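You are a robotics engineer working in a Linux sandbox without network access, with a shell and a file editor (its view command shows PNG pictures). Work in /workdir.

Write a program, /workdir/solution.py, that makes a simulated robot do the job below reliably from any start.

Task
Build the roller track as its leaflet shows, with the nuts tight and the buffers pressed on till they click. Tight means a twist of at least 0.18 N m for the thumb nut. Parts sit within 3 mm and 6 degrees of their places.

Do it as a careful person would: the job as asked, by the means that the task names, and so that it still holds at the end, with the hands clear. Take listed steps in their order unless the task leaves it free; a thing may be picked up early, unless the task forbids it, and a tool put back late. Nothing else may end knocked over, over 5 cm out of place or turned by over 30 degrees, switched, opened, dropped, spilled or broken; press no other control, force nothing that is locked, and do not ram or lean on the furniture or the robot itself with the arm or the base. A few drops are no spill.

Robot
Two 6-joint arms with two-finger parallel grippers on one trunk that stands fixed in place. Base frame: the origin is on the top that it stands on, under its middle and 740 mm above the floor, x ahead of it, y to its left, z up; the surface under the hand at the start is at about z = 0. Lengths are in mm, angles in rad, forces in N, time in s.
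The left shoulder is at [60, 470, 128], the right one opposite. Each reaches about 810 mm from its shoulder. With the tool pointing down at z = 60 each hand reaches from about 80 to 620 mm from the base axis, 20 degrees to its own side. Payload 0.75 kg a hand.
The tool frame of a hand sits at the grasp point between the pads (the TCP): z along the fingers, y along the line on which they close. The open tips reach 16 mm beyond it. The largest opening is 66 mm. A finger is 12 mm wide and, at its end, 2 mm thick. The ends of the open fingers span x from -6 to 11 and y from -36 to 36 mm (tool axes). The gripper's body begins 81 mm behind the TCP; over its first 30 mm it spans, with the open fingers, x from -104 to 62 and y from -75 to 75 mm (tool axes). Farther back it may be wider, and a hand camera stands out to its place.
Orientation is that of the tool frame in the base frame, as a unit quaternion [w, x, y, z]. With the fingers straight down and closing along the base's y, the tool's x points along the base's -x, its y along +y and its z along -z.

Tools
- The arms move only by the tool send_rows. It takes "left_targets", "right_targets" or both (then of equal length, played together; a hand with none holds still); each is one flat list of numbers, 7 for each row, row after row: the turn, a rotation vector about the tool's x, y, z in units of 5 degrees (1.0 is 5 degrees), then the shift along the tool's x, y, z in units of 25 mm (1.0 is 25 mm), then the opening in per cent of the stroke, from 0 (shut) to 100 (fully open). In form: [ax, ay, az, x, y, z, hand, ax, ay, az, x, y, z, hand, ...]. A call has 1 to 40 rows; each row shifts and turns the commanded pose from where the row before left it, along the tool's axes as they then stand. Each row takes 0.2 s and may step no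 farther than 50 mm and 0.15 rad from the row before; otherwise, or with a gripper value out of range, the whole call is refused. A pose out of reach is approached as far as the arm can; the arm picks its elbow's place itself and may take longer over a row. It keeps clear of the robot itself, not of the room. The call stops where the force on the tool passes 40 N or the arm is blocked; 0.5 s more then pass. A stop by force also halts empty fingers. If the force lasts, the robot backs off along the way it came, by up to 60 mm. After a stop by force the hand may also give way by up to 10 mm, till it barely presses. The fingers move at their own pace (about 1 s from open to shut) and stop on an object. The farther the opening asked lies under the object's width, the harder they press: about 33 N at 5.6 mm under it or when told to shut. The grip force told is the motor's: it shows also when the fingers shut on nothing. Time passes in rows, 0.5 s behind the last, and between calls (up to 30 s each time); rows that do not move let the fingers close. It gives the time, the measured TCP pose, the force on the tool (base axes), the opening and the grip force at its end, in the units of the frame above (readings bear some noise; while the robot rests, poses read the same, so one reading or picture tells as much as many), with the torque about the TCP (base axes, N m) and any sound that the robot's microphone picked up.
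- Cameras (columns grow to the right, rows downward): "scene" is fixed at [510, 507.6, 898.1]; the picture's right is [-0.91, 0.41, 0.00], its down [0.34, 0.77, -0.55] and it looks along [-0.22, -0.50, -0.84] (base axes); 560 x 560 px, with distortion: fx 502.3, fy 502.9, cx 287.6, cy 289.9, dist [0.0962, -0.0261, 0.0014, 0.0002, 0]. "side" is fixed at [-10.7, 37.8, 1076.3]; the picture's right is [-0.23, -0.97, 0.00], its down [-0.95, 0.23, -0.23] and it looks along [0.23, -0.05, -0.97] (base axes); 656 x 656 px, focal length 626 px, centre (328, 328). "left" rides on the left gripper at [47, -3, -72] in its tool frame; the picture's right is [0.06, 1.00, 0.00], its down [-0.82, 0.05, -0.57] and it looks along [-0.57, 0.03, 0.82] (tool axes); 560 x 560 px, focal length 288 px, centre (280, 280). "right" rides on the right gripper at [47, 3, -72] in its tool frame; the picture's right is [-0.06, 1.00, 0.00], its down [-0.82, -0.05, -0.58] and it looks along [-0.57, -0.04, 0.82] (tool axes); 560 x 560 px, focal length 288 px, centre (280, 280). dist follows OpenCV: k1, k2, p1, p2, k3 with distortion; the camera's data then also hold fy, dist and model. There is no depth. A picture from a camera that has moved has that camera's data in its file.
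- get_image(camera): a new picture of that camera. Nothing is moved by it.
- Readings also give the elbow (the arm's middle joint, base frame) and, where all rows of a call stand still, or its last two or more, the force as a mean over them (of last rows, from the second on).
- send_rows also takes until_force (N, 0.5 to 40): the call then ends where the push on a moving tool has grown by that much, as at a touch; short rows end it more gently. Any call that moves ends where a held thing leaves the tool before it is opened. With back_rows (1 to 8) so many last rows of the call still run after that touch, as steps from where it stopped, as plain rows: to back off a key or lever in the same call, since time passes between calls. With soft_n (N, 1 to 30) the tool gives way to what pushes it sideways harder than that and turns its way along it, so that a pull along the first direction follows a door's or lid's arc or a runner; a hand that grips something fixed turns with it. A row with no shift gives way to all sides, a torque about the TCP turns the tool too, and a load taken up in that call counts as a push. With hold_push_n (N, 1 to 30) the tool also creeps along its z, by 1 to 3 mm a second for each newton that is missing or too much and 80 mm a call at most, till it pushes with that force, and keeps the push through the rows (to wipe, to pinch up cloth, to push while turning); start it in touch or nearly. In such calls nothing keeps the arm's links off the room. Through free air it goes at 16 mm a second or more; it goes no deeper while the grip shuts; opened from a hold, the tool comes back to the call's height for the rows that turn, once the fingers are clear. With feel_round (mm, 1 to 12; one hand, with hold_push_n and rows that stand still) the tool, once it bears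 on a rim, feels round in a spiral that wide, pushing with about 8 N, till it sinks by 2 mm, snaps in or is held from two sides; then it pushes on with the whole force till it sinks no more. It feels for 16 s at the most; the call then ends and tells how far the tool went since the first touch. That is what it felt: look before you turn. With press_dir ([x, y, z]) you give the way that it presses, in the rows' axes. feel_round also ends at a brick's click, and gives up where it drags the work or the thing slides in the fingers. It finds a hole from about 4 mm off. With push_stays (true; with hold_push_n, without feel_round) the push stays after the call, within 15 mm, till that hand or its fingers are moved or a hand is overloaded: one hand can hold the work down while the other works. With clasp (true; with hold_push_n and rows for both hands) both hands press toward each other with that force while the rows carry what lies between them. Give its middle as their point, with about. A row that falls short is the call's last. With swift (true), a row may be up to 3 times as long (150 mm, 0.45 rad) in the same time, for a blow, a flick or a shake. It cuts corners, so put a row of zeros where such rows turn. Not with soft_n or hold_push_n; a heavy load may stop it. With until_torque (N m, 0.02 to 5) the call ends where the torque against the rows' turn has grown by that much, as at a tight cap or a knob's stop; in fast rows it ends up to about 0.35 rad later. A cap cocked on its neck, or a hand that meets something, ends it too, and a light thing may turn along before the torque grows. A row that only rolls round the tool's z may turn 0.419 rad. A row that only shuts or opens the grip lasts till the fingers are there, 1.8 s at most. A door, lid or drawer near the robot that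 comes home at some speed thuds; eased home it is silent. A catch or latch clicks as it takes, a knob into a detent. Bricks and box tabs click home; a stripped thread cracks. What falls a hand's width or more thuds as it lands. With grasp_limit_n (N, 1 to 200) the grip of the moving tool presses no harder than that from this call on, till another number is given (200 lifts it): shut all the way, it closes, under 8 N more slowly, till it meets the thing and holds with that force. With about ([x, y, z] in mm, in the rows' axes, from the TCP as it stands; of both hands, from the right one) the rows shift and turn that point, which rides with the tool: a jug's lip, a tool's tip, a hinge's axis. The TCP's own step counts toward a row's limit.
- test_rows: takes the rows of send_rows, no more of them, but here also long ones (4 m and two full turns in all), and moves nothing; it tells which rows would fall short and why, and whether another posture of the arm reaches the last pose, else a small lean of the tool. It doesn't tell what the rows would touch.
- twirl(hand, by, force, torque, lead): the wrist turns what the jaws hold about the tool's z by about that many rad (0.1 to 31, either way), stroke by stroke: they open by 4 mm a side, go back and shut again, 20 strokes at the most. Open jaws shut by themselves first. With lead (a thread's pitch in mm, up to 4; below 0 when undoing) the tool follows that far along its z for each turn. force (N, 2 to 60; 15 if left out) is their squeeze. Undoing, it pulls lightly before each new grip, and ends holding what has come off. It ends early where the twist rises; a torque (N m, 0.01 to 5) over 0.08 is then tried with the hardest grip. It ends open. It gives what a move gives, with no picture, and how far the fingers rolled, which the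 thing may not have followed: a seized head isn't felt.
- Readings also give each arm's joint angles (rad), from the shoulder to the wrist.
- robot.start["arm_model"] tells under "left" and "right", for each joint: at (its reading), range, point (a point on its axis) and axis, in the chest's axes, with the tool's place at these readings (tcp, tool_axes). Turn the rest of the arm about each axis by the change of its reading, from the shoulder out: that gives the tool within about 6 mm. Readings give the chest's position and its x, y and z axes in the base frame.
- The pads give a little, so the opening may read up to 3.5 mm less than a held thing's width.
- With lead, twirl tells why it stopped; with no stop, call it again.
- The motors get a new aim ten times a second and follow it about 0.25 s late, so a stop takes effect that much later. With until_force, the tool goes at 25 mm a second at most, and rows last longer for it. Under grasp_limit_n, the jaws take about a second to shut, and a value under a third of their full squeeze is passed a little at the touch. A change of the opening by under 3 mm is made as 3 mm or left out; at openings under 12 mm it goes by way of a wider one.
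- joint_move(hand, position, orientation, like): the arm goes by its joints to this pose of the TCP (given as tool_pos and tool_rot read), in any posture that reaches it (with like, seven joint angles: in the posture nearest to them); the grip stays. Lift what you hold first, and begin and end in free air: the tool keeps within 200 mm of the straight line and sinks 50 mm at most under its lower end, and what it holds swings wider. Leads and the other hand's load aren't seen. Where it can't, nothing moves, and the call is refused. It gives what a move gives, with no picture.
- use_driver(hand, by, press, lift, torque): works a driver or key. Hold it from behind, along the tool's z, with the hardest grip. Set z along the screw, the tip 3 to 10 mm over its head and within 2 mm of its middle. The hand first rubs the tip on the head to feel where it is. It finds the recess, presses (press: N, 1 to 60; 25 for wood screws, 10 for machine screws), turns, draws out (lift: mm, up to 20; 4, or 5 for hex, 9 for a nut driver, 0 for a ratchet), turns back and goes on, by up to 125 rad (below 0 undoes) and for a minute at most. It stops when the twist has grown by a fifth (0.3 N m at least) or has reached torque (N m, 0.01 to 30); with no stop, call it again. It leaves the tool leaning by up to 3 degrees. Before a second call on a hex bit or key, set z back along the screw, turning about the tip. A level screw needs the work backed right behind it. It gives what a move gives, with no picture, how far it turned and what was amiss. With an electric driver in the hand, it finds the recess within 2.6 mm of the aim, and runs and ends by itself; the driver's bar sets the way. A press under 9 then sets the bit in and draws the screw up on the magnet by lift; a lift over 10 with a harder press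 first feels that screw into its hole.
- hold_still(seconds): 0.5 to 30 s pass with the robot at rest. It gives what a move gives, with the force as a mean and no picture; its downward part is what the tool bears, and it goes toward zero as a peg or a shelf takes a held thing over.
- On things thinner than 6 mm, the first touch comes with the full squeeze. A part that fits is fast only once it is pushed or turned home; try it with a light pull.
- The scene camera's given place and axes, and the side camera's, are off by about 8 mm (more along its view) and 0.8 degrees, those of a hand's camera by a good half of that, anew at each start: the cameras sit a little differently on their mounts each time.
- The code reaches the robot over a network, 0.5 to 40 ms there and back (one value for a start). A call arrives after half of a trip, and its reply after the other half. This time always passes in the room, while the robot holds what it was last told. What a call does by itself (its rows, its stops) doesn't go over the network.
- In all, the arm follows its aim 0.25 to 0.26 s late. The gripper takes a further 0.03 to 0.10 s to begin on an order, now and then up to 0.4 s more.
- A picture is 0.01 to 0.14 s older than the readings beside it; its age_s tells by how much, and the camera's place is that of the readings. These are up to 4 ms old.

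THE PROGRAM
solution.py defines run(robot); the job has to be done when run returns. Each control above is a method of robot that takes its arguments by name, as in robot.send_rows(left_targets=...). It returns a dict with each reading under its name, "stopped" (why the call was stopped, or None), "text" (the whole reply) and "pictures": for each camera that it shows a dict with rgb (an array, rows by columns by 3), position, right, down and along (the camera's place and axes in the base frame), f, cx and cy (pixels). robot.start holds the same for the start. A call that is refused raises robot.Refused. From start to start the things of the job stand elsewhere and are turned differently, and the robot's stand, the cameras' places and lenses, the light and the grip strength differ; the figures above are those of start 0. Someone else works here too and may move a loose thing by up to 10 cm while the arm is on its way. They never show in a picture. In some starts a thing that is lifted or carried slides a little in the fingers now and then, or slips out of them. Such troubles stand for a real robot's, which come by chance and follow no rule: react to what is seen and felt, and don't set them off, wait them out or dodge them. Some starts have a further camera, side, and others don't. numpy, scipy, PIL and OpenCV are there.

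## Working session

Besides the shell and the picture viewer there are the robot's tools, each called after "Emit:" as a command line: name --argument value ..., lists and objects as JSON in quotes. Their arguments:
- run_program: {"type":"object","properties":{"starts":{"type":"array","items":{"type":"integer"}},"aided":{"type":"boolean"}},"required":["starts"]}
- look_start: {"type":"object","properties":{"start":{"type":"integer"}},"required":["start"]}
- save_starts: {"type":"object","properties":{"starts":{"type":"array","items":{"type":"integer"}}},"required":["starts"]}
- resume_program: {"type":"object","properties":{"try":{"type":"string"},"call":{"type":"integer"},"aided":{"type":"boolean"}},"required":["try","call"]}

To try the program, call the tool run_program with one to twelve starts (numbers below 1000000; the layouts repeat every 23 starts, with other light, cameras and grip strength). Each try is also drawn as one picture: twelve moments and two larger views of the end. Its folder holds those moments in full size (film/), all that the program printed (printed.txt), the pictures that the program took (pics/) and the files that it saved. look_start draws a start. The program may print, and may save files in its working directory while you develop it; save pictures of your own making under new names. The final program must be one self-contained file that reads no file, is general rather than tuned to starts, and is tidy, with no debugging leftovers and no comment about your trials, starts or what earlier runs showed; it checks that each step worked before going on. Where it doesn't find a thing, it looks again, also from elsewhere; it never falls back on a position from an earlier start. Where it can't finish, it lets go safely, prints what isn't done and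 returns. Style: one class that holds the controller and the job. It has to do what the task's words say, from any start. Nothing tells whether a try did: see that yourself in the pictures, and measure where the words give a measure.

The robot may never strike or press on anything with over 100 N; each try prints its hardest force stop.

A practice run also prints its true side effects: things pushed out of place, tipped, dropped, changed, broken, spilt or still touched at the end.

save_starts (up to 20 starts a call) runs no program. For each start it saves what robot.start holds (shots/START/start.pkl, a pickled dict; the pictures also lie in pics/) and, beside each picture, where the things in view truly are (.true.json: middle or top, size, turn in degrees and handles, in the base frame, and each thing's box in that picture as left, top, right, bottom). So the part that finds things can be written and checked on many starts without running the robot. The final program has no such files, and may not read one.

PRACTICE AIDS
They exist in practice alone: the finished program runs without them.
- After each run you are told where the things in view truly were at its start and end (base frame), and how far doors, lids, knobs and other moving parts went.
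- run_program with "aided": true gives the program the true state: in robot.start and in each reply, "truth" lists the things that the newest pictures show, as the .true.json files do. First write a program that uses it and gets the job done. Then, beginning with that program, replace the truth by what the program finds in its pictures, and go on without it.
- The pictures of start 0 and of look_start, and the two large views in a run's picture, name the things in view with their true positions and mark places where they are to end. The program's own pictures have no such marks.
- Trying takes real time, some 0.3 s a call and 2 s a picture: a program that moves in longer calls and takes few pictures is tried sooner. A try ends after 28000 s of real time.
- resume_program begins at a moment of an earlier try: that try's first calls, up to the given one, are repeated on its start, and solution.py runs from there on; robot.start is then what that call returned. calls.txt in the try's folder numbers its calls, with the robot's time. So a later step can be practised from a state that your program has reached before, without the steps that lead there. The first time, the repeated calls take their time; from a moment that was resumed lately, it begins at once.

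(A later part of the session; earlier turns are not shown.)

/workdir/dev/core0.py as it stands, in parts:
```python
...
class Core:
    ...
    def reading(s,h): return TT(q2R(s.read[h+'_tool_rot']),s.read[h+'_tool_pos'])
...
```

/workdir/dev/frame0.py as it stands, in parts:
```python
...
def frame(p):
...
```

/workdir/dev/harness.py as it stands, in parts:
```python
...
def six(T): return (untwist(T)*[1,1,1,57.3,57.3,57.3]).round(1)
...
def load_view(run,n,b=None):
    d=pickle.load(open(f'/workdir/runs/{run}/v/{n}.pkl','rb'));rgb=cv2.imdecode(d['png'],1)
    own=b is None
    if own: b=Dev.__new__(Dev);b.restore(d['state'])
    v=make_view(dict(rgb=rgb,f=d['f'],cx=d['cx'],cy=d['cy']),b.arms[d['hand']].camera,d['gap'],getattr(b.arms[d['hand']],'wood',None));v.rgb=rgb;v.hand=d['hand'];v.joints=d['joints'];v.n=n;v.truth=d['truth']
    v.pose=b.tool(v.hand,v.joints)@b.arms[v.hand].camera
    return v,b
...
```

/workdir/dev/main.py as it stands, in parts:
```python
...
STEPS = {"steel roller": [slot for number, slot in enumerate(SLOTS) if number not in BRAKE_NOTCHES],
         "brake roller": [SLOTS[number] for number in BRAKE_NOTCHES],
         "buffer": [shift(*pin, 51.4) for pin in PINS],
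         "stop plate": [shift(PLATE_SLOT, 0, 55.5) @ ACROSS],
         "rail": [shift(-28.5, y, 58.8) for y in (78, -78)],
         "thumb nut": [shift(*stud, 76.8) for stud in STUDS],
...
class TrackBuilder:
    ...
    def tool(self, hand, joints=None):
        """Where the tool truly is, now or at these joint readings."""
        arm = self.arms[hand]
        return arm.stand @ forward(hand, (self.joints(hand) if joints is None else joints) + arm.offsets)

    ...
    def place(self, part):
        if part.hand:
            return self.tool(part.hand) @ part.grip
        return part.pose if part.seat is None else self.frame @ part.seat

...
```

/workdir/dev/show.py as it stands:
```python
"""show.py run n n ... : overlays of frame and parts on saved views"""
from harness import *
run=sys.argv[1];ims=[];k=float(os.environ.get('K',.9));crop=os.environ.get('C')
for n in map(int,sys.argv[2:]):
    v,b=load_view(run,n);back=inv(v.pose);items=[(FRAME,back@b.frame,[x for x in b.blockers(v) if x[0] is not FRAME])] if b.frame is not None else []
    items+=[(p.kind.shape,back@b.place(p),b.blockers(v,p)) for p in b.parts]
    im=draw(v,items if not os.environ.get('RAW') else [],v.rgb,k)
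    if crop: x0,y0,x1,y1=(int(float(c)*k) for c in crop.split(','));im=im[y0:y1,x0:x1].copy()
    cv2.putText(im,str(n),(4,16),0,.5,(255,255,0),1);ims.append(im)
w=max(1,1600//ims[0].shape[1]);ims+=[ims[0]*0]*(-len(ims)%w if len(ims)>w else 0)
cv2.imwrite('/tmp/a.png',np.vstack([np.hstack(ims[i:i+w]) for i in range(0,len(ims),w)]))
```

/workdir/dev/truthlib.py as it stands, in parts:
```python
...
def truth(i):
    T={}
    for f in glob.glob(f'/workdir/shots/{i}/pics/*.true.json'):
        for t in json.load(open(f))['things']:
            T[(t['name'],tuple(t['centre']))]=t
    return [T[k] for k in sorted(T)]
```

```bash
cd /workdir/runs; sed -n 79,137p 021_start23/log.txt | cut -c1-200; echo; sed -n 177,204p 021_start23/log.txt | cut -c1-200
```

```text
== checkpoint 208 t=278.8 real=358 cpu=48 brake roller
  plan brake roller at [192. 285.  22.] left cost 5.2 tilt 0 via [294.  31.  43.]
    [211] part 0.93/69 True d [-0.  -0.5 -0.2  0.1  0.  -0.1]
    [212] settle 1x miss [ 0.8 -0.1  0. ] rot [-0.1 -0.3 -0.4] F [0.0, -0.8, 3.3]
    [213] part 0.92/56 True d [-0.2  0.4  0.4  0.   0.   0.1]
    [215] settle 2x miss [-0.5 -0.4  1. ] rot [ 0.1 -0.   0.3] F [0.8, 0.0, 2.4]
  [219] send_rows {} STOPPED stopped in row 7 (left hand): the held thing left the tool; the commanded pose is now the measured one []
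  !! mishap [219] RuntimeError: the left arm was stopped: stopped in row 7 (left hand): the held thing left the tool; the commanded pose is now the measured one ['mount:1635', 'advance:1616', 'set_in:
    [222] part 0.86/78 True d [-0.9  1.4  5.2  0.3  0.1  0.4]
    [222] part 0.77/78 True d [-1.6  3.3  8.   0.   0.   0.4]
    [222] part 0.60/80 False d [ -9.2  25.1 -26.9  -5.4  -0.1  10.5]
== checkpoint 222 t=299.7 real=382 cpu=52 brake roller
  plan brake roller at [190. 289.  27.] left cost 5.1 tilt 0 via [294.  31.  43.]
    [224] part 0.90/68 True d [-0.1  0.3  2.4  4.1  1.   0.3]
    [226] settle 2x miss [-0.2  0.5  0.2] rot [ 0.3  0.  -0.3] F [1.6, -2.0, -0.6]
    [227] part 0.88/56 True d [-0.5  1.2  0.9  0.3  0.1  0. ]
    [228] settle 1x miss [ 0.2 -0.7 -0.4] rot [0. 0. 0.] F [-0.8, -1.1, 3.1]
  [230] send_rows {} STOPPED stopped in row 5 (left hand): the held thing left the tool; the commanded pose is now the measured one []
  !! mishap [230] RuntimeError: the left arm was stopped: stopped in row 5 (left hand): the held thing left the tool; the commanded pose is now the measured one ['mount:1635', 'advance:1613', 'pick:14
    [234] part 0.85/78 True d [-1.1  3.3  3.6  0.4  0.1  1.1]
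    [234] part 0.79/78 True d [-2.1  4.7  7.6  0.1  0.   0.2]
    [234] part 0.67/78 True d [ -0.2  -1.8 -14.5  -5.7  -1.4  -0.1]
== checkpoint 234 t=315.6 real=400 cpu=55 brake roller
  plan brake roller at [190. 289.  26.] left cost 5.2 tilt 0 via [294.  31.  43.]
    [236] part 0.90/77 True d [-0.4  0.8  5.   4.2  1.   0.7]
    [237] settle 1x miss [ 0.   0.2 -1. ] rot [ 0.  -0.2  0.2] F [1.1, -0.2, 1.7]
    [238] part 0.89/59 True d [-0.2  0.7 -0.4  0.2  0.1  0.1]
    [241] settle 3x miss [0.5 0.1 1.8] rot [-0.1  0.   0.2] F [-0.4, -0.6, 2.5]
  [244] send_rows {} STOPPED stopped in row 11 (left hand): the held thing left the tool; the commanded pose is now the measured one []
  !! mishap [244] RuntimeError: the left arm was stopped: stopped in row 11 (left hand): the held thing left the tool; the commanded pose is now the measured one ['mount:1635', 'advance:1616', 'set_in
    [247] part 0.87/77 True d [-0.3 -0.3 -7.2 -0.   0.1  0. ]
    [247] part 0.87/77 True d [-1.8  1.2 -0.   0.  -0.  -0.2]
    [247] part 0.43/57 False d [-21.2   1.9 -11.8  -8.    7.2  -7.2]
== checkpoint 247 t=340.3 real=427 cpu=60 brake roller
  plan brake roller at [250. 179.  14.] left cost 8.7 tilt 24 via [294.  31.  43.]
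    [249] part 0.77/75 True d [-0.   0.2 -0.1 -0.   0.1 -0.2]
    [250] settle 1x miss [-0.2  0.7  0.2] rot [ 0.3 -0.  -0.4] F [0.8, -0.3, 1.9]
    [251] part 0.87/61 True d [ 1.1  0.5  0.4 -0.   0.  -0. ]
    [256] settle 5x miss [-0.2  0.   2. ] rot [ 0.3  0.4 -0.3] F [0.8, 0.0, 1.3]
    [261] grip 0.91/50 d [-0.8  0.   0.4 -0.   0.2 -0.1] w 27.0 in frame [-51.9   2.6  77.7]
    [261] frame 0.84/78 d [ 0.2 -0.5  0.3 -0.2 -0.   0.1]
    [262] settle 1x miss [-0.7 -0.4  0.4] rot [-0.   0.2 -0.1] F [2.1, 0.0, -0.2]
    [263] grip 0.93/50 d [-0.  0.  0. -0. -0. -0.] w 27.0 in frame [-51.9   0.6  61.8]
    [263] frame 0.80/74 d [-0.3 -0.3 -0.1  0.1 -0.   0. ]
    [268] settle 5x miss [ 0.2 -0.   2.2] rot [ 0.3  0.1 -0.3] F [-0.1, -0.7, -0.8]
    [270] grip 0.92/50 d [-0.  -0.  -0.   0.   0.2  0. ] w 27.0 in frame [-50.2  -0.4  50.3]
    [270] frame 0.86/50 d [ 0.  -0.5 -0.1  0.1  0.   0.1]
    [272] grip 0.92/50 d [-0.1  0.  -0.   0.   0.8 -0. ] w 27.0 in frame [-51.3   0.3  46.9]
    [272] frame 0.84/48 d [ 0.1 -0.3 -0.   0.  -0.  -0.1]
    [273] lower True F [-2.2, 1.4, 10.7] h 0.4
    [273] home True F [-2.2, 1.4, 10.7] h 0.4
    [277] frame 0.87/187 d [ 0.2  1.1 -0.1 -0.2  0.  -0.1]
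    [277] part 0.85/73 True d [-1.6 -0.   0.1  0.   0.1 -0. ]
== checkpoint 277 t=377.6 real=471 cpu=65 brake roller
  !! mishap [277] RuntimeError: no way to bring the brake roller to its place ['mount:1635', 'advance:1611', 'plan:1326']
== checkpoint 278 t=380.9 real=474 cpu=66 brake roller
  !! mishap [278] RuntimeError: no way to bring the brake roller to its place ['mount:1635', 'advance:1611', 'plan:1326']
== checkpoint 278 t=380.9 real=477 cpu=68 brake roller
  plan brake roller at [292.  31.  44.] right cost 1.2 tilt 0 direct

  plan buffer at [139.  21.  11.] right cost 7.8 tilt 60 direct
    [339] part 0.98/59 True d [2.2 0.1 0.8 0.  0.  0.4]
    [340] settle 1x miss [0.9 0.1 0.8] rot [ 0.3  0.  -0.3] F [0.1, 0.8, 1.4]
    [341] part 0.99/58 True d [ 0.3  0.1  0.2 -0.  -0.  -0. ]
    [342] settle 1x miss [-0.7 -0.1 -1.2] rot [-0.2  0.   0.2] F [1.1, 1.6, 1.8]
    [347] grip 0.92/41 d [-0.2  0.1 -0.1  0.  -0.2  0.1] w 18.4 in frame [130.7  32.2  90.8]
    [347] frame 0.87/201 d [-0.1 -0.1 -0.3  0.1  0.2 -0. ]
    [348] settle 1x miss [0.1 0.2 0.5] rot [0.1 0.3 0.1] F [0.4, 1.2, 2.0]
    [349] grip 0.95/41 d [ 0.1  0.   0.2  0.  -0.4  0. ] w 18.4 in frame [131.7  32.2  75.3]
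    [349] frame 0.87/181 d [ 0.2 -0.  -0.5  0.  -0.1 -0.1]
    [350] settle 1x miss [ 0.2 -0.2 -0.1] rot [-0.  -0.2 -0.1] F [1.1, 0.1, 2.0]
    [352] grip 0.89/40 d [ 0.6  0.1 -0.8 -0.1 -1.8 -0.1] w 18.5 in frame [131.4  32.2  68. ]
    [352] frame 0.88/176 d [-0.1 -0.2  0.4 -0.   0.   0.1]
    [354] grip 0.92/40 d [ 0.2 -0.1 -0.4 -0.1 -0.3 -0.1] w 20.7 in frame [132.2  31.4  56.7]
    [354] frame 0.89/177 d [ 0.1 -0.1 -0.1  0.  -0.   0. ]
    [355] lower True F [0.1, 0.3, 4.3] h 3.3
  [357] send_rows {}   ['heard: snap']
    [357] press True F [-16.8, -14.1, 22.9] h 1.5
    [357] home True F [-16.8, -14.1, 22.9] h 1.5
    [361] frame 0.88/339 d [-0.3 -0.4 -0.3 -0.1 -0.   0. ]
== checkpoint 361 t=512.4 real=673 cpu=97 buffer
  plan buffer at [  52. -159.   11.] right cost 7.9 tilt 60 direct
    [363] part 0.97/55 True d [-0.2 -0.   0.4 -0.   0.  -0. ]
    [364] settle 1x miss [-1.   0.3 -1.8] rot [-0.2  0.1 -0.2] F [0.3, 1.5, 1.2]
    [365] part 0.95/53 True d [ 0.1 -0.1  0.3  0.  -0.   0.1]
    [366] settle 1x miss [-0.3  0.4  0.3] rot [-0.  0. -0.] F [-0.1, 0.4, 1.2]
  !! mishap [368] RuntimeError: the fingers missed the buffer ['mount:1635', 'advance:1613', 'pick:1405', 'grasp:1392']
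== checkpoint 369 t=542.0 real=751 cpu=115 buffer
```

```bash
cd /workdir/dev; export OMP_NUM_THREADS=1; ls ../runs/021_start23/v | sort -n | sed -n 55,75p | tr '\n' ' '; K=1 python show.py 021_start23 211 213 227 235 237 246
```

```text
199.pkl 201.pkl 208.pkl 211.pkl 213.pkl 222.pkl 224.pkl 227.pkl 234.pkl 236.pkl 238.pkl 247.pkl 249.pkl 251.pkl 261.pkl 263.pkl 270.pkl 272.pkl 277.pkl 282.pkl 284.pkl Traceback (most recent call last):
  File "/workdir/dev/show.py", line 5, in <module>
    v,b=load_view(run,n);back=inv(v.pose);items=[(FRAME,back@b.frame,[x for x in b.blockers(v) if x[0] is not FRAME])] if b.frame is not None else []
        ~~~~~~~~~^^^^^^^
  File "/workdir/dev/harness.py", line 82, in load_view
    d=pickle.load(open(f'/workdir/runs/{run}/v/{n}.pkl','rb'));rgb=cv2.imdecode(d['png'],1)
                  ~~~~^^^^^^^^^^^^^^^^^^^^^^^^^^^^^^^^^^^^^^^
FileNotFoundError: [Errno 2] No such file or directory: '/workdir/runs/021_start23/v/235.pkl'
```

```bash
cd /workdir/dev; export OMP_NUM_THREADS=1; K=0.9 python show.py 021_start23 211 213 222 227 238 247; python - <<'E'
from harness import *
for n in(213,222,224,227,234,238,247):
    v,b=load_view('021_start23',n)
    t=[x for x in v.truth if 'brake' in x['name']]
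    print(n,[(x['centre'],x.get('turn')) for x in t],[b.place(p)[:3,3].round(1) for p in b.parts if 'brake' in p.name], b.tool('left')[:3,3].round(1),b.reading['left_grip_width'])
E
```

```text
213 [([189.0, 286.0, 22.0], None), ([361.0, 327.0, 22.0], None)] [array([191.6, 284.6,  22.2]), array([362.5, 326.4,  22.2])] [191.7 280.8  51.1] 36.7
222 [([188.0, 289.0, 30.0], None), ([361.0, 327.0, 22.0], None)] [array([203.7, 264.7,  79.8]), array([362.5, 326.4,  22.2])] [187.8 288.6 211.8] 66.0
224 [([188.0, 289.0, 30.0], None), ([361.0, 327.0, 22.0], None)] [array([189.9, 288.6,  27.2]), array([362.5, 326.4,  22.2])] [192.3 282.8  97. ] 37.1
227 [([188.0, 289.0, 30.0], None), ([361.0, 327.0, 22.0], None)] [array([189.9, 288.8,  29.6]), array([362.5, 326.4,  22.2])] [191.4 282.1  57.9] 37.1
234 [([188.0, 290.0, 30.0], None), ([361.0, 327.0, 22.0], None)] [array([189.4, 290.7,  55.3]), array([362.5, 326.4,  22.2])] [173.8 313.  211.1] 66.0
238 [([188.0, 290.0, 30.0], None), ([361.0, 327.0, 22.0], None)] [array([190.1, 289.2,  30.7]), array([362.5, 326.4,  22.2])] [193.4 291.5  60.6] 37.1
247 [([248.0, 181.0, 14.0], None), ([361.0, 327.0, 22.0], None)] [array([254.1, 162.8, 110.7]), array([362.5, 326.4,  22.2])] [240.5 186.7 213. ] 66.0
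```

View /tmp/a.png

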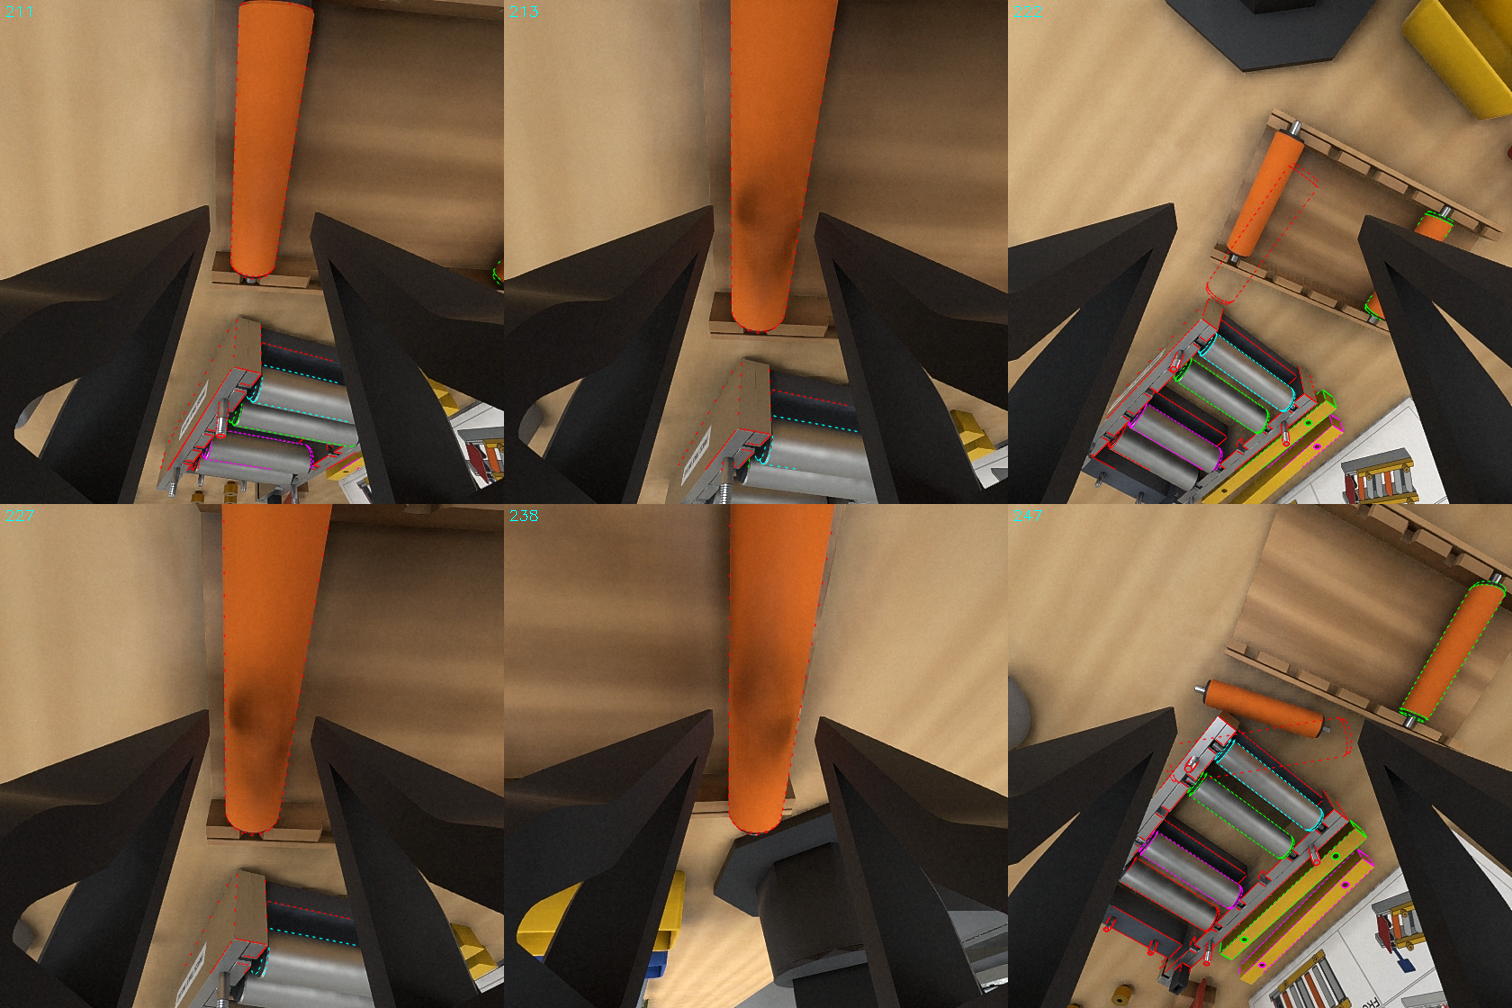

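```bash
cd /workdir/runs; grep -n "mishap\|STOPPED\|FINISH\|plan " 021_start45/log.txt | cut -c1-200 | tail -32; cat 021_start45/printed.txt | tail -20
```

```text
169:  plan buffer at [ 157. -216.   12.] right cost 10.0 tilt 60 direct
174:  !! mishap [367] RuntimeError: the fingers missed the buffer ['mount:1635', 'advance:1613', 'pick:1405', 'grasp:1392']
176:  plan buffer at [ 157. -216.   12.] right cost 11.4 tilt 60 direct
181:  !! mishap [378] RuntimeError: the fingers missed the buffer ['mount:1635', 'advance:1613', 'pick:1405', 'grasp:1392']
183:  plan buffer at [ 158. -216.   12.] right cost 11.9 tilt 90 via [150.  45.  11.]
188:  !! mishap [387] RuntimeError: the fingers missed the buffer ['mount:1635', 'advance:1613', 'pick:1405', 'grasp:1392']
190:  plan buffer at [ 158. -215.   12.] right cost 12.1 tilt 90 via [ 90. -75.  11.]
201:  plan buffer at [ 92. -74.  12.] right cost 7.0 tilt 60 direct
206:  !! mishap [423] RuntimeError: the fingers missed the buffer ['mount:1635', 'advance:1613', 'pick:1405', 'grasp:1392']
208:  plan buffer at [ 93. -74.  12.] right cost 8.6 tilt 60 direct
213:  !! mishap [435] RuntimeError: the fingers missed the buffer ['mount:1635', 'advance:1613', 'pick:1405', 'grasp:1392']
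215:  plan buffer at [ 92. -75.  12.] left cost 9.2 tilt 90 via [135. 165.  11.]
220:  !! mishap [453] RuntimeError: the fingers missed the buffer ['mount:1635', 'advance:1613', 'pick:1405', 'grasp:1392']
222:  plan buffer at [ 90. -75.  12.] right cost 9.4 tilt 60 direct
227:  !! mishap [466] RuntimeError: the buffer can't be set down as it is held ['mount:1635', 'advance:1616', 'set_in:1454']
229:  plan buffer at [ 90. -74.  39.] right cost 9.1 tilt 60 via [135. 165.  11.]
236:  plan buffer at [136. 166.  12.] right cost 4.7 tilt 52 direct
255:  plan stop plate at [ 416. -336.   45.] right cost 0.4 tilt 0 direct
272:  !! mishap [536] RuntimeError: the stop plate or the frame has shifted ['mount:1635', 'advance:1617', 'leave:1558', 'push_home:1496', 'sense_held:1447']
275:  plan stop plate at [ 295. -225.   70.] right cost 0.5 tilt 0 direct
294:  plan rail at [417. -21.   9.] right cost 6.3 tilt 20 direct
308:  [596] send_rows {'hold_push_n': 6, 'feel_round': 2, 'press_dir': [0.33997083172091674, -0.03341915646255051, 0.939842004573279]} STOPPED stopped in row 1 (right hand): it sank and bears again, o
317:  plan rail at [473. -44.   9.] right cost 1.8 tilt 10 direct
333:  [632] send_rows {'hold_push_n': 6, 'feel_round': 2, 'press_dir': [-0.15823873064309743, 0.004871814556492082, 0.9873888644031735]} STOPPED stopped in row 1 (right hand): it sank and bears again,
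342:  plan thumb nut at [ 345. -283.    9.] right cost 0.9 tilt 0 direct
378:  [707] send_rows {'until_torque': 0.11} STOPPED stopped in row 8 (right hand): the torque grew by the amount asked; the commanded pose is now the measured one []
400:  plan thumb nut at [ 145. -128.    9.] right cost 0.9 tilt 0 direct
463:  !! mishap [814] RuntimeError: the thumb nut or the frame has shifted ['mount:1635', 'advance:1616', 'set_in:1468', 'sense_held:1447']
465:  plan thumb nut at [ 221. -135.   86.] right cost 4.5 tilt 5 via [105.  60.   9.]
472:  plan thumb nut at [154. -44.   9.] right cost 0.9 tilt 0 direct
491:  !! mishap [857] RuntimeError: the thumb nut isn't where it was ['mount:1635', 'advance:1617', 'leave:1558', 'push_home:1491', 'screw_on:1539', 'sense_part:1352']
494:FINISH  ['flag', 'thumb nut', 'thumb nut', 'thumb nut']
trying again: the fingers missed the buffer
trying again: the fingers missed the buffer
trying again: the fingers missed the buffer
trying again: the fingers missed the buffer
trying again: the fingers missed the buffer
trying again: the fingers missed the buffer
trying again: the fingers missed the buffer
trying again: the fingers missed the buffer
trying again: the buffer can't be set down as it is held
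trying again: the stop plate or the frame has shifted
trying again: the thumb nut or the frame has shifted
trying again: the thumb nut isn't where it was
giving up: the thumb nut can't be found
not done: 3 x thumb nut
not done: 1 x flag
```

```bash
cd /workdir/runs; sed -n 255,293p 021_start45/log.txt | cut -c1-170; echo ...; sed -n 400,493p 021_start45/log.txt | cut -c1-150
```

```text
  plan stop plate at [ 416. -336.   45.] right cost 0.4 tilt 0 direct
    [509] part 0.87/50 True d [ 0.2  0.  -0.2 -0.  -0.1 -0. ]
    [511] settle 2x miss [-0.3  0.1  1.7] rot [-0.6  0.3 -0. ] F [1.1, -0.3, 0.9]
    [512] part 0.92/39 True d [-0.1  0.  -0.2  0.  -0.  -0. ]
    [515] settle 3x miss [-0.   0.6  1.8] rot [0.1 0.4 0.1] F [-0.6, -0.5, 1.3]
    [520] grip 0.97/29 d [-0.1  0.   0.2  0.   0.4  0.1] w 5.4 in frame [153.7   3.1 108.8]
    [520] frame 0.91/127 d [-0.3 -1.2  0.4 -0.1 -0.1  0.1]
    [521] settle 1x miss [ 0.1  0.1 -0.4] rot [0.1 0.1 0. ] F [0.8, 0.4, -0.8]
    [522] grip 0.97/29 d [-0.  -0.   0.   0.   0.3  0. ] w 5.4 in frame [154.9  -0.3  97.4]
    [522] frame 0.88/107 d [ 0.   0.3  0.1  0.1  0.  -0.1]
    [523] settle 1x miss [ 0.1 -0.2 -0.7] rot [ 0.1 -0.1  0.1] F [1.0, -0.7, 0.7]
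    [525] grip 0.95/29 d [-0.   0.   0.1  0.   0.3  0. ] w 5.4 in frame [154.   -0.7  83.9]
    [525] frame 0.88/88 d [ 0.1 -0.3 -0.2 -0.1  0.   0.1]
    [531] lower False F [-17.0, -3.0, 19.2] h 10.6
  [533] send_rows {'hold_push_n': 6, 'feel_round': 2, 'press_dir': [0.00978148046691103, -0.004594752125947789, 0.9999416037413267]}   ['the right tool went since the fir
    [534] grip 0.91/29 d [ 1.2  0.2 -5.   0.1 -7.8  0.1] w 5.4 in frame [153.4  -1.7  69.9]
    [534] frame 0.84/65 d [-0.1  0.5  0.7  0.1  0.1  0. ]
  !! mishap [536] RuntimeError: the stop plate or the frame has shifted ['mount:1635', 'advance:1617', 'leave:1558', 'push_home:1496', 'sense_held:1447']
    [536] SITS stop plate False [-2.1  1.3 13.9]
== checkpoint 536 t=873.2 real=1347 cpu=246 stop plate
  plan stop plate at [ 295. -225.   70.] right cost 0.5 tilt 0 direct
    [539] part 0.93/71 True d [ 0.2 -0.6 -0.4 -0.2 -0.  -0.3]
    [540] settle 1x miss [ 0.9 -0.3 -1.6] rot [ 0.2 -0.1  0.1] F [0.4, 0.7, 2.5]
    [541] part 0.85/39 True d [-0.1  0.   0.1  0.  -0.   0.1]
    [543] settle 2x miss [-0.5 -0.1  1. ] rot [-0.2 -0.  -0.3] F [0.3, 1.0, 2.1]
    [547] grip 0.97/29 d [ 0.3 -0.1 -1.4 -0.  -1.8  0.3] w 5.4 in frame [154.1   2.3 111. ]
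    [547] frame 0.89/134 d [ 0.4  0.1 -0.6 -0.1 -0.1  0. ]
    [549] settle 2x miss [ 0.2 -0.6  1. ] rot [ 0.1 -0.2 -0.1] F [1.2, 1.3, -0.5]
    [550] grip 0.96/30 d [ 0.   0.  -0.1  0.  -0.2 -0. ] w 5.4 in frame [154.2   0.   96.1]
    [550] frame 0.87/113 d [-0.4 -0.1  0.1  0.   0.  -0. ]
    [553] settle 3x miss [ 0.1 -0.   1.3] rot [ 0.2 -0.1 -0. ] F [-0.1, 1.7, -0.8]
    [555] grip 0.93/29 d [ 0.   0.1  0.   0.  -0.3 -0. ] w 5.4 in frame [154.9   0.4  82.7]
    [555] frame 0.85/90 d [ 0.   0.2 -0.   0.   0.   0.1]
    [560] lower True F [3.6, 0.7, 4.7] h -0.0
    [560] home True F [3.6, 0.7, 4.7] h -0.0
    [564] frame 0.88/194 d [ 0.2  0.3  0.5  0.   0.  -0.1]
    [564] part 0.90/42 True d [-0.1  0.1 -0.2 -0.  -0.  -0. ]
    [564] SITS stop plate True [ 0.7  0.2 -0.6]
== checkpoint 564 t=899.7 real=1381 cpu=249 rail
...
  plan thumb nut at [ 145. -128.    9.] right cost 0.9 tilt 0 direct
    [734] part 0.84/58 True d [ 0.   0.5  0.4 -0.  -0.1 -0. ]
    [735] settle 1x miss [-0.7 -0.7  3.5] rot [-0.   0.2  0.3] F [0.5, 1.4, 2.5]
    [736] part 0.85/57 True d [-0.1 -0.2  0.1  0.  -0.1  0. ]
    [737] settle 1x miss [-0.4 -0.4 -0.5] rot [-0.2  0.  -0.1] F [-0.3, 1.3, 2.5]
    [742] grip 0.89/41 d [ 0.2 -0.   0.1 -0.  -0.6  0. ] w 25.8 in frame [ 61.8 -77.1 101.9]
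    [742] frame 0.82/268 d [ 0.  -0.2 -0.7  0.  -0.2 -0.1]
    [744] settle 2x miss [1.  0.4 2.1] rot [-0.2 -0.   0.2] F [-0.2, -0.7, 1.1]
    [745] grip 0.90/41 d [-0.2 -0.   0.3 -0.  -0.6  0. ] w 25.8 in frame [ 63.7 -79.   91.1]
    [745] frame 0.84/240 d [-0.  -0.2 -0.2  0.1 -0.1  0. ]
    [747] settle 2x miss [-0.2 -0.   1.7] rot [-0.   0.2  0. ] F [-0.5, -0.5, 1.6]
    [749] grip 0.90/41 d [ 0.4  0.   0.   0.  -0.5 -0. ] w 25.8 in frame [ 64.4 -78.   85. ]
    [749] frame 0.88/235 d [0.1 0.1 0.3 0.1 0.  0. ]
    [751] grip 0.91/41 d [ 0.2 -0.  -0.2 -0.  -0.2  0. ] w 25.8 in frame [ 64.1 -77.9  85. ]
    [751] frame 0.87/236 d [-0.1  0.2  0.1 -0.   0.  -0.1]
    [753] grip 0.88/41 d [ 0.6  0.  -0.3  0.  -1.1 -0. ] w 25.8 in frame [ 64.  -78.2  87.1]
    [753] frame 0.88/236 d [-0.2 -0.1  0.3  0.  -0.   0. ]
    [754] settle 1x miss [ 0.7 -0.6 -0.6] rot [ 0.5 -0.7  0.3] F [-1.4, -3.3, -1.8]
    [755] grip 0.89/41 d [-0.1  0.   0.3 -0.  -0.7 -0. ] w 25.8 in frame [ 62.6 -78.7  93.8]
    [755] frame 0.88/244 d [ 0.2 -0.2 -0.4 -0.1 -0.   0. ]
    [759] settle 4x miss [0.3 0.  1.4] rot [-0.1 -0.1  0. ] F [0.6, 0.0, 0.3]
    [761] grip 0.88/41 d [ 0.8 -0.   0.4 -0.  -1.6  0. ] w 25.5 in frame [ 63.9 -77.8  84.9]
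    [761] frame 0.88/236 d [-0.2  0.3  0.3  0.1  0.1 -0.1]
    [763] grip 0.89/41 d [ 0.2 -0.  -0.2  0.  -0.3  0. ] w 25.3 in frame [ 64.  -77.9  84.7]
    [763] frame 0.88/236 d [-0.1  0.1 -0.2  0.  -0.1  0.1]
    [765] grip 0.87/41 d [ 0.4  0.  -0.1  0.  -1.4  0. ] w 25.3 in frame [ 64.  -78.5  86.6]
    [765] frame 0.87/251 d [-0.2 -0.5  1.   0.   0.   0.1]
    [767] settle 2x miss [-0.2  0.1 -0.9] rot [ 0.3 -0.8 -0. ] F [-1.2, -1.2, -1.8]
    [768] grip 0.84/41 d [ 0.1  0.1  0.1  0.  -0.7  0. ] w 25.3 in frame [ 64.8 -77.8  94.3]
    [768] frame 0.85/281 d [ 0.5  0.1 -1.2 -0.1 -0.1 -0.1]
    [774] settle 6x miss [0.2 0.3 1. ] rot [-0.2  0.3 -0.2] F [0.5, -0.5, 0.5]
    [776] grip 0.91/41 d [-0.3  0.   0.2 -0.  -0.7 -0. ] w 24.1 in frame [ 64.1 -78.2  84.8]
    [776] frame 0.86/258 d [-0.1 -0.  -0.   0.1  0.  -0. ]
    [778] grip 0.90/41 d [ 0.1 -0.  -0.1 -0.  -0.1  0. ] w 24.1 in frame [ 64.1 -78.1  84.9]
    [778] frame 0.86/257 d [-0.2 -0.1 -0.  -0.   0.   0. ]
    [780] grip 0.90/41 d [ 0.3  0.  -0.3  0.  -0.5  0. ] w 24.1 in frame [ 64.9 -77.9  87. ]
    [780] frame 0.85/259 d [ 0.2  0.4  1.1  0.1 -0.   0. ]
    [782] settle 2x miss [ 0.2 -0.4 -0.5] rot [ 0.  -0.6 -0.4] F [-1.4, -4.2, -2.8]
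    [783] grip 0.91/41 d [-0.1 -0.   0.3 -0.  -0.8  0. ] w 24.1 in frame [ 61.6 -78.1  93.7]
    [783] frame 0.85/278 d [-0.3 -0.1 -0.8 -0.1  0.   0. ]
    [786] settle 3x miss [0.3 0.3 0.5] rot [ 0.3 -1.  -0.1] F [-2.2, -3.8, -1.7]
    [788] grip 0.88/41 d [-0.   0.   0.  -0.  -0.1 -0. ] w 24.1 in frame [ 60.6 -77.8  85.1]
    [788] frame 0.85/248 d [ 0.2 -0.2 -0.2 -0.   0.  -0. ]
    [790] grip 0.91/41 d [-0.1 -0.  -0.1 -0.   0.4  0. ] w 24.1 in frame [ 60.3 -77.4  85.4]
    [790] frame 0.86/243 d [-0.   0.2  0.2  0.1 -0.   0. ]
    [792] grip 0.90/40 d [ 0.7  0.   0.  -0.  -0.7 -0. ] w 24.1 in frame [ 64.1 -78.   84.7]
    [792] frame 0.86/259 d [ 0.   0.1 -0.2 -0.  -0.  -0.1]
    [795] settle 3x miss [-0.3 -0.9 -2.1] rot [-0.5  0.5 -0.1] F [-0.1, -1.2, -3.2]
    [796] grip 0.91/41 d [ 0.  -0.  -0.  -0.  -0.4 -0. ] w 24.1 in frame [ 62.7 -76.5  95.6]
    [796] frame 0.84/292 d [ 0.1 -0.3  0.  -0.1 -0.   0.1]
    [801] settle 5x miss [-0.2 -0.   0.4] rot [-0.  -0.5 -0.1] F [-1.1, -4.2, -1.0]
    [803] grip 0.92/40 d [-0.  0.  0. -0. -0. -0.] w 24.1 in frame [ 60.8 -76.   85.1]
    [803] frame 0.83/248 d [-0.1 -0.2 -0.2 -0.  -0.   0. ]
    [805] grip 0.91/40 d [-0. -0.  0. -0. -0. -0.] w 24.1 in frame [ 60.8 -75.9  85.5]
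    [805] frame 0.84/247 d [-0.2  0.   0.4  0.   0.1 -0. ]
    [807] grip 0.89/41 d [ 0.1 -0.   0.3  0.  -0.6  0. ] w 24.1 in frame [ 65.1 -78.3  87. ]
    [807] frame 0.85/268 d [ 1.1  0.1  0.1  0.  -0.2 -0.1]
    [809] settle 2x miss [-0.4 -0.9 -1.1] rot [-0.   0.3 -0.1] F [-0.1, 1.8, -1.9]
    [810] grip 0.94/41 d [ 0.   0.   0.  -0.  -0.3 -0. ] w 24.1 in frame [ 62.8 -78.9  94.5]
    [810] frame 0.86/286 d [-1.6  0.2 -0.2 -0.   0.2  0.1]
    [812] settle 2x miss [-0.4 -0.1  1. ] rot [ 0.1 -0.5 -0. ] F [-2.0, -4.0, -1.4]
    [814] grip 0.89/41 d [-1.4 -0.1  1.5 -0.2 16.8 -0. ] w 24.3 in frame [ 65.5 -78.2  85.7]
    [814] frame 0.86/262 d [ 0.3 -0.1 -0.2  0.  -0.1 -0.1]
  !! mishap [814] RuntimeError: the thumb nut or the frame has shifted ['mount:1635', 'advance:1616', 'set_in:1468', 'sense_held:1447']
== checkpoint 814 t=1194.8 real=1789 cpu=277 thumb nut
  plan thumb nut at [ 221. -135.   86.] right cost 4.5 tilt 5 via [105.  60.   9.]
    [817] grip 0.91/41 d [-0.1 -0.   0.2 -0.   0.   0. ] w 24.3 in frame [-130.3 -195.7   40.6]
    [818] settle 1x miss [-0.1  1.5  0.6] rot [-0.6 -0.1 -0.1] F [-0.2, 1.5, 1.1]
    [819] lower True F [0.5, 0.2, 2.5] h -0.5
    [819] home True F [0.5, 0.2, 2.5] h -0.5
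    [823] part 0.87/57 True d [ 0.2 -1.5  0.4  0.1 -0.  -0. ]
== checkpoint 823 t=1206.2 real=1805 cpu=278 thumb nut
  plan thumb nut at [154. -44.   9.] right cost 0.9 tilt 0 direct
    [826] part 0.84/58 True d [-0.1  0.3  0.4 -0.  -0.1 -0. ]
    [828] settle 2x miss [-1.   0.3 -0.2] rot [ 0.7 -0.2 -0.2] F [0.2, 0.2, 1.5]
    [829] part 0.84/58 True d [-0.3  0.2  0.3 -0.  -0.1 -0. ]
    [834] settle 5x miss [0.3 0.7 2.3] rot [-0.8 -0.  -0.3] F [0.0, -1.6, -0.1]
    [839] grip 0.87/41 d [-0.6 -0.1  0.2 -0.  -1.   0. ] w 26.0 in frame [ 62.4 -79.  102.4]
    [839] frame 0.85/262 d [ 0.2 -0.  -0.1 -0.  -0.   0. ]
    [841] settle 2x miss [-0.8  0.2  0.2] rot [0.1 0.1 0. ] F [-0.3, 0.8, 2.0]
    [842] grip 0.90/41 d [-0.1 -0.   0.1  0.  -0.3  0. ] w 26.0 in frame [ 63.7 -77.1  93.1]
    [842] frame 0.85/241 d [ 0.   0.2  0.   0.  -0.   0.1]
    [843] settle 1x miss [0.3 0.2 0. ] rot [ 0.1  0.3 -0.1] F [0.5, 1.4, 1.4]
    [845] grip 0.87/41 d [ 0.   0.1 -0.6  0.   0.  -0. ] w 25.7 in frame [ 64.5 -78.4  85.4]
    [845] frame 0.86/235 d [-0.3 -0.3  0.2  0.   0.1 -0. ]
    [847] grip 0.94/39 d [ 0.3  0.  -1.   0.  -1.3  0. ] w 24.1 in frame [ 63.9 -77.8  84.3]
    [847] frame 0.86/229 d [ 0.1  0.3 -0.1  0.  -0.  -0.1]
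    [849] lower True F [-2.4, -5.7, 14.0] h 7.0
    [849] roll room [-2.8  2.8]
    [851] roll 3.09 False twist 0.07 lag 0.016 w 22.4 nut z [77.1]
    [854] part 0.45/48 False d [ 4.2 -0.2 -0.5  0.  -0.   0. ]
  !! mishap [857] RuntimeError: the thumb nut isn't where it was ['mount:1635', 'advance:1617', 'leave:1558', 'push_home:1491', 'screw_on:1539', 'sens
    [860] part 0.47/58 False d [-4.5 -6.1 -0.1 -0.4 -1.   0.1]
    [862] part 0.58/57 False d [-2.1 -6.2 -0.6 -0.8 -0.6  0. ]
```

```bash
cd /workdir/dev; export OMP_NUM_THREADS=1; K=1.7 C=130,170,430,420 python show.py 021_start45 745 751 778 814 847 854; python - <<'E'
from harness import *
for n in(745,749,751,763,778,790,805,814,845,847,854,860):
    v,b=load_view('021_start45',n)
    t=[x for x in v.truth if 'nut' in x['name'] and x['centre'][2]>60];f=[x for x in v.truth if 'frame' in x['name']]
    print(n,[(x['centre']) for x in t],[b.place(p)[:3,3].round(1) for p in b.parts if 'nut' in p.name and b.place(p)[2,3]>60], 'stud',(b.frame@STEPS['thumb nut'][2])[:3,3].round(1),[(x['centre'],x.get('turn_deg')) for x in f],six(b.frame),b.reading['right_grip_width'],b.reading['right_contact_force'])
print(v.truth[0])
E
cd ../runs; grep -h -B3 "roll room" 021*/log.txt | grep lower | awk '{print $(NF-4),$(NF-3),$(NF-2),$NF}' | tr '\n' ';'
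```

```text
745 [[218.0, -133.0, 91.0]] [array([ 220. , -133.9,   91.4]), array([ 377. , -136.1,   76.6])] stud [ 221.  -133.5   76.8] [([297.0, -71.0, 38.0], None)] [300.  -71.4  -0.2  -0.1  -0.  -91. ] 25.8 [-0.2, -0.7, 1.1]
749 [[219.0, -134.0, 84.0]] [array([ 220.7, -133.9,   84.8]), array([ 376.7, -136. ,   76.7])] stud [ 220.7 -133.4   76.5] [([297.0, -71.0, 38.0], None)] [299.8 -71.3  -0.4  -0.1  -0.2 -90.9] 25.8 [-0.8, -0.8, 11.5]
751 [[219.0, -133.0, 84.0]] [array([ 220.7, -134. ,   84.7]), array([ 376.7, -136.1,   77. ])] stud [ 220.7 -133.6   76.7] [([297.0, -71.0, 38.0], None)] [299.9 -71.4  -0.1  -0.   -0.2 -90.9] 25.8 [-2.3, -5.6, 14.9]
763 [[219.0, -133.0, 84.0]] [array([ 220.9, -133.7,   84.7]), array([ 376.8, -136.2,   77.2])] stud [ 220.8 -133.3   77. ] [([297.0, -71.0, 38.0], None)] [300.1 -71.2   0.2   0.   -0.1 -91. ] 25.3 [-1.8, -3.9, 12.4]
778 [[218.0, -133.0, 84.0]] [array([ 220.4, -133.8,   84.7]), array([ 376.5, -136.1,   76.9])] stud [ 220.5 -133.3   76.7] [([297.0, -71.0, 38.0], None)] [299.7 -71.3  -0.1  -0.   -0.1 -91. ] 24.1 [0.2, -1.7, 19.7]
790 [[219.0, -130.0, 85.0]] [array([ 221.2, -130.1,   85.3]), array([ 376.6, -136.1,   76.9])] stud [ 220.6 -133.4   76.8] [([297.0, -71.0, 38.0], None)] [299.7 -71.3   0.   -0.   -0.  -91. ] 24.1 [0.6, 2.4, 18.7]
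805 [[221.0, -130.0, 85.0]] [array([ 222.7, -130.5,   85.5]), array([ 376.5, -135.9,   76.8])] stud [ 220.5 -133.3   76.8] [([297.0, -71.0, 38.0], None)] [299.6 -71.2  -0.1  -0.1  -0.1 -91. ] 24.1 [1.3, 2.5, 17.1]
814 [[218.0, -135.0, 87.0]] [array([ 220.6, -132.2,   86.1]), array([ 376.8, -135.5,   76.9])] stud [ 220.8 -132.7   76.9] [([297.0, -70.0, 38.0], None)] [299.9 -70.5   0.1   0.   -0.  -91. ] 24.3 [-0.6, -0.4, 17.4]
845 [[218.0, -133.0, 84.0]] [array([ 220.4, -133.8,   84.7]), array([ 376.8, -135.9,   76.9])] stud [ 220.8 -133.    76.7] [([297.0, -70.0, 38.0], None)] [300.  -71.1  -0.2  -0.1  -0.2 -91.1] 25.7 [-1.5, -4.5, 10.7]
847 [[218.0, -133.0, 84.0]] [array([ 220.6, -133. ,   83.3]), array([ 376.4, -135.7,   77. ])] stud [ 220.5 -132.7   76.8] [([297.0, -70.0, 38.0], None)] [299.8 -70.7   0.    0.   -0.1 -91.1] 24.1 [-2.9, -5.7, 13.0]
854 [[192.0, -163.0, 83.0]] [array([ 220.5, -135.1,   77.1]), array([ 376.7, -135.8,   77. ])] stud [ 220.7 -132.8   76.7] [([265.0, -93.0, 38.0], None)] [300.1 -70.8  -0.    0.   -0.1 -91.1] 37.4 [1.3, 1.5, 1.6]
860 [[192.0, -163.0, 83.0]] [array([ 220.5, -135.1,   76.7]), array([ 376.7, -135.8,   77. ])] stud [ 220.7 -132.8   76.7] [([265.0, -93.0, 38.0], None)] [300.1 -70.8  -0.    0.   -0.1 -91.1] 65.5 [-2.7, -3.6, -1.9]
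{'name': 'track frame', 'centre': [265.0, -93.0, 38.0], 'size': [337.0, 174.0, 76.0], 'yaw': -85.0, 'tilt': 0, 'foot_top_z': [0.0, 76.0]}
[-3.0, -4.1, 9.1] 6.8;[-3.0, -5.9, 6.2] 6.8;[0.0, 0.4, 5.5] 6.5;[-2.6, 2.7, 13.8] 6.6;[0.7, 0.5, 9.2] 7.1;[-2.9, -5.9, 7.2] 6.9;[0.8, 0.7, 15.5] 7.2;[-2.2, -7.6, 3.7] 7.0;[-5.3, -7.4, 5.1] 6.9;[-0.4, -0.8, 16.6] 7.2;[-3.0, 2.0, 4.8] 6.7;[-1.7, 6.7, 3.1] 6.6;[-0.4, -2.6, 14.5] 7.1;[-3.5, -5.2, 6.2] 7.1;[0.7, 2.8, 14.6] 6.0;[-1.8, 3.1, 14.6] 5.7;[-0.4, 0.8, 15.8] 6.8;[-2.4, -5.7, 14.0] 7.0;
```

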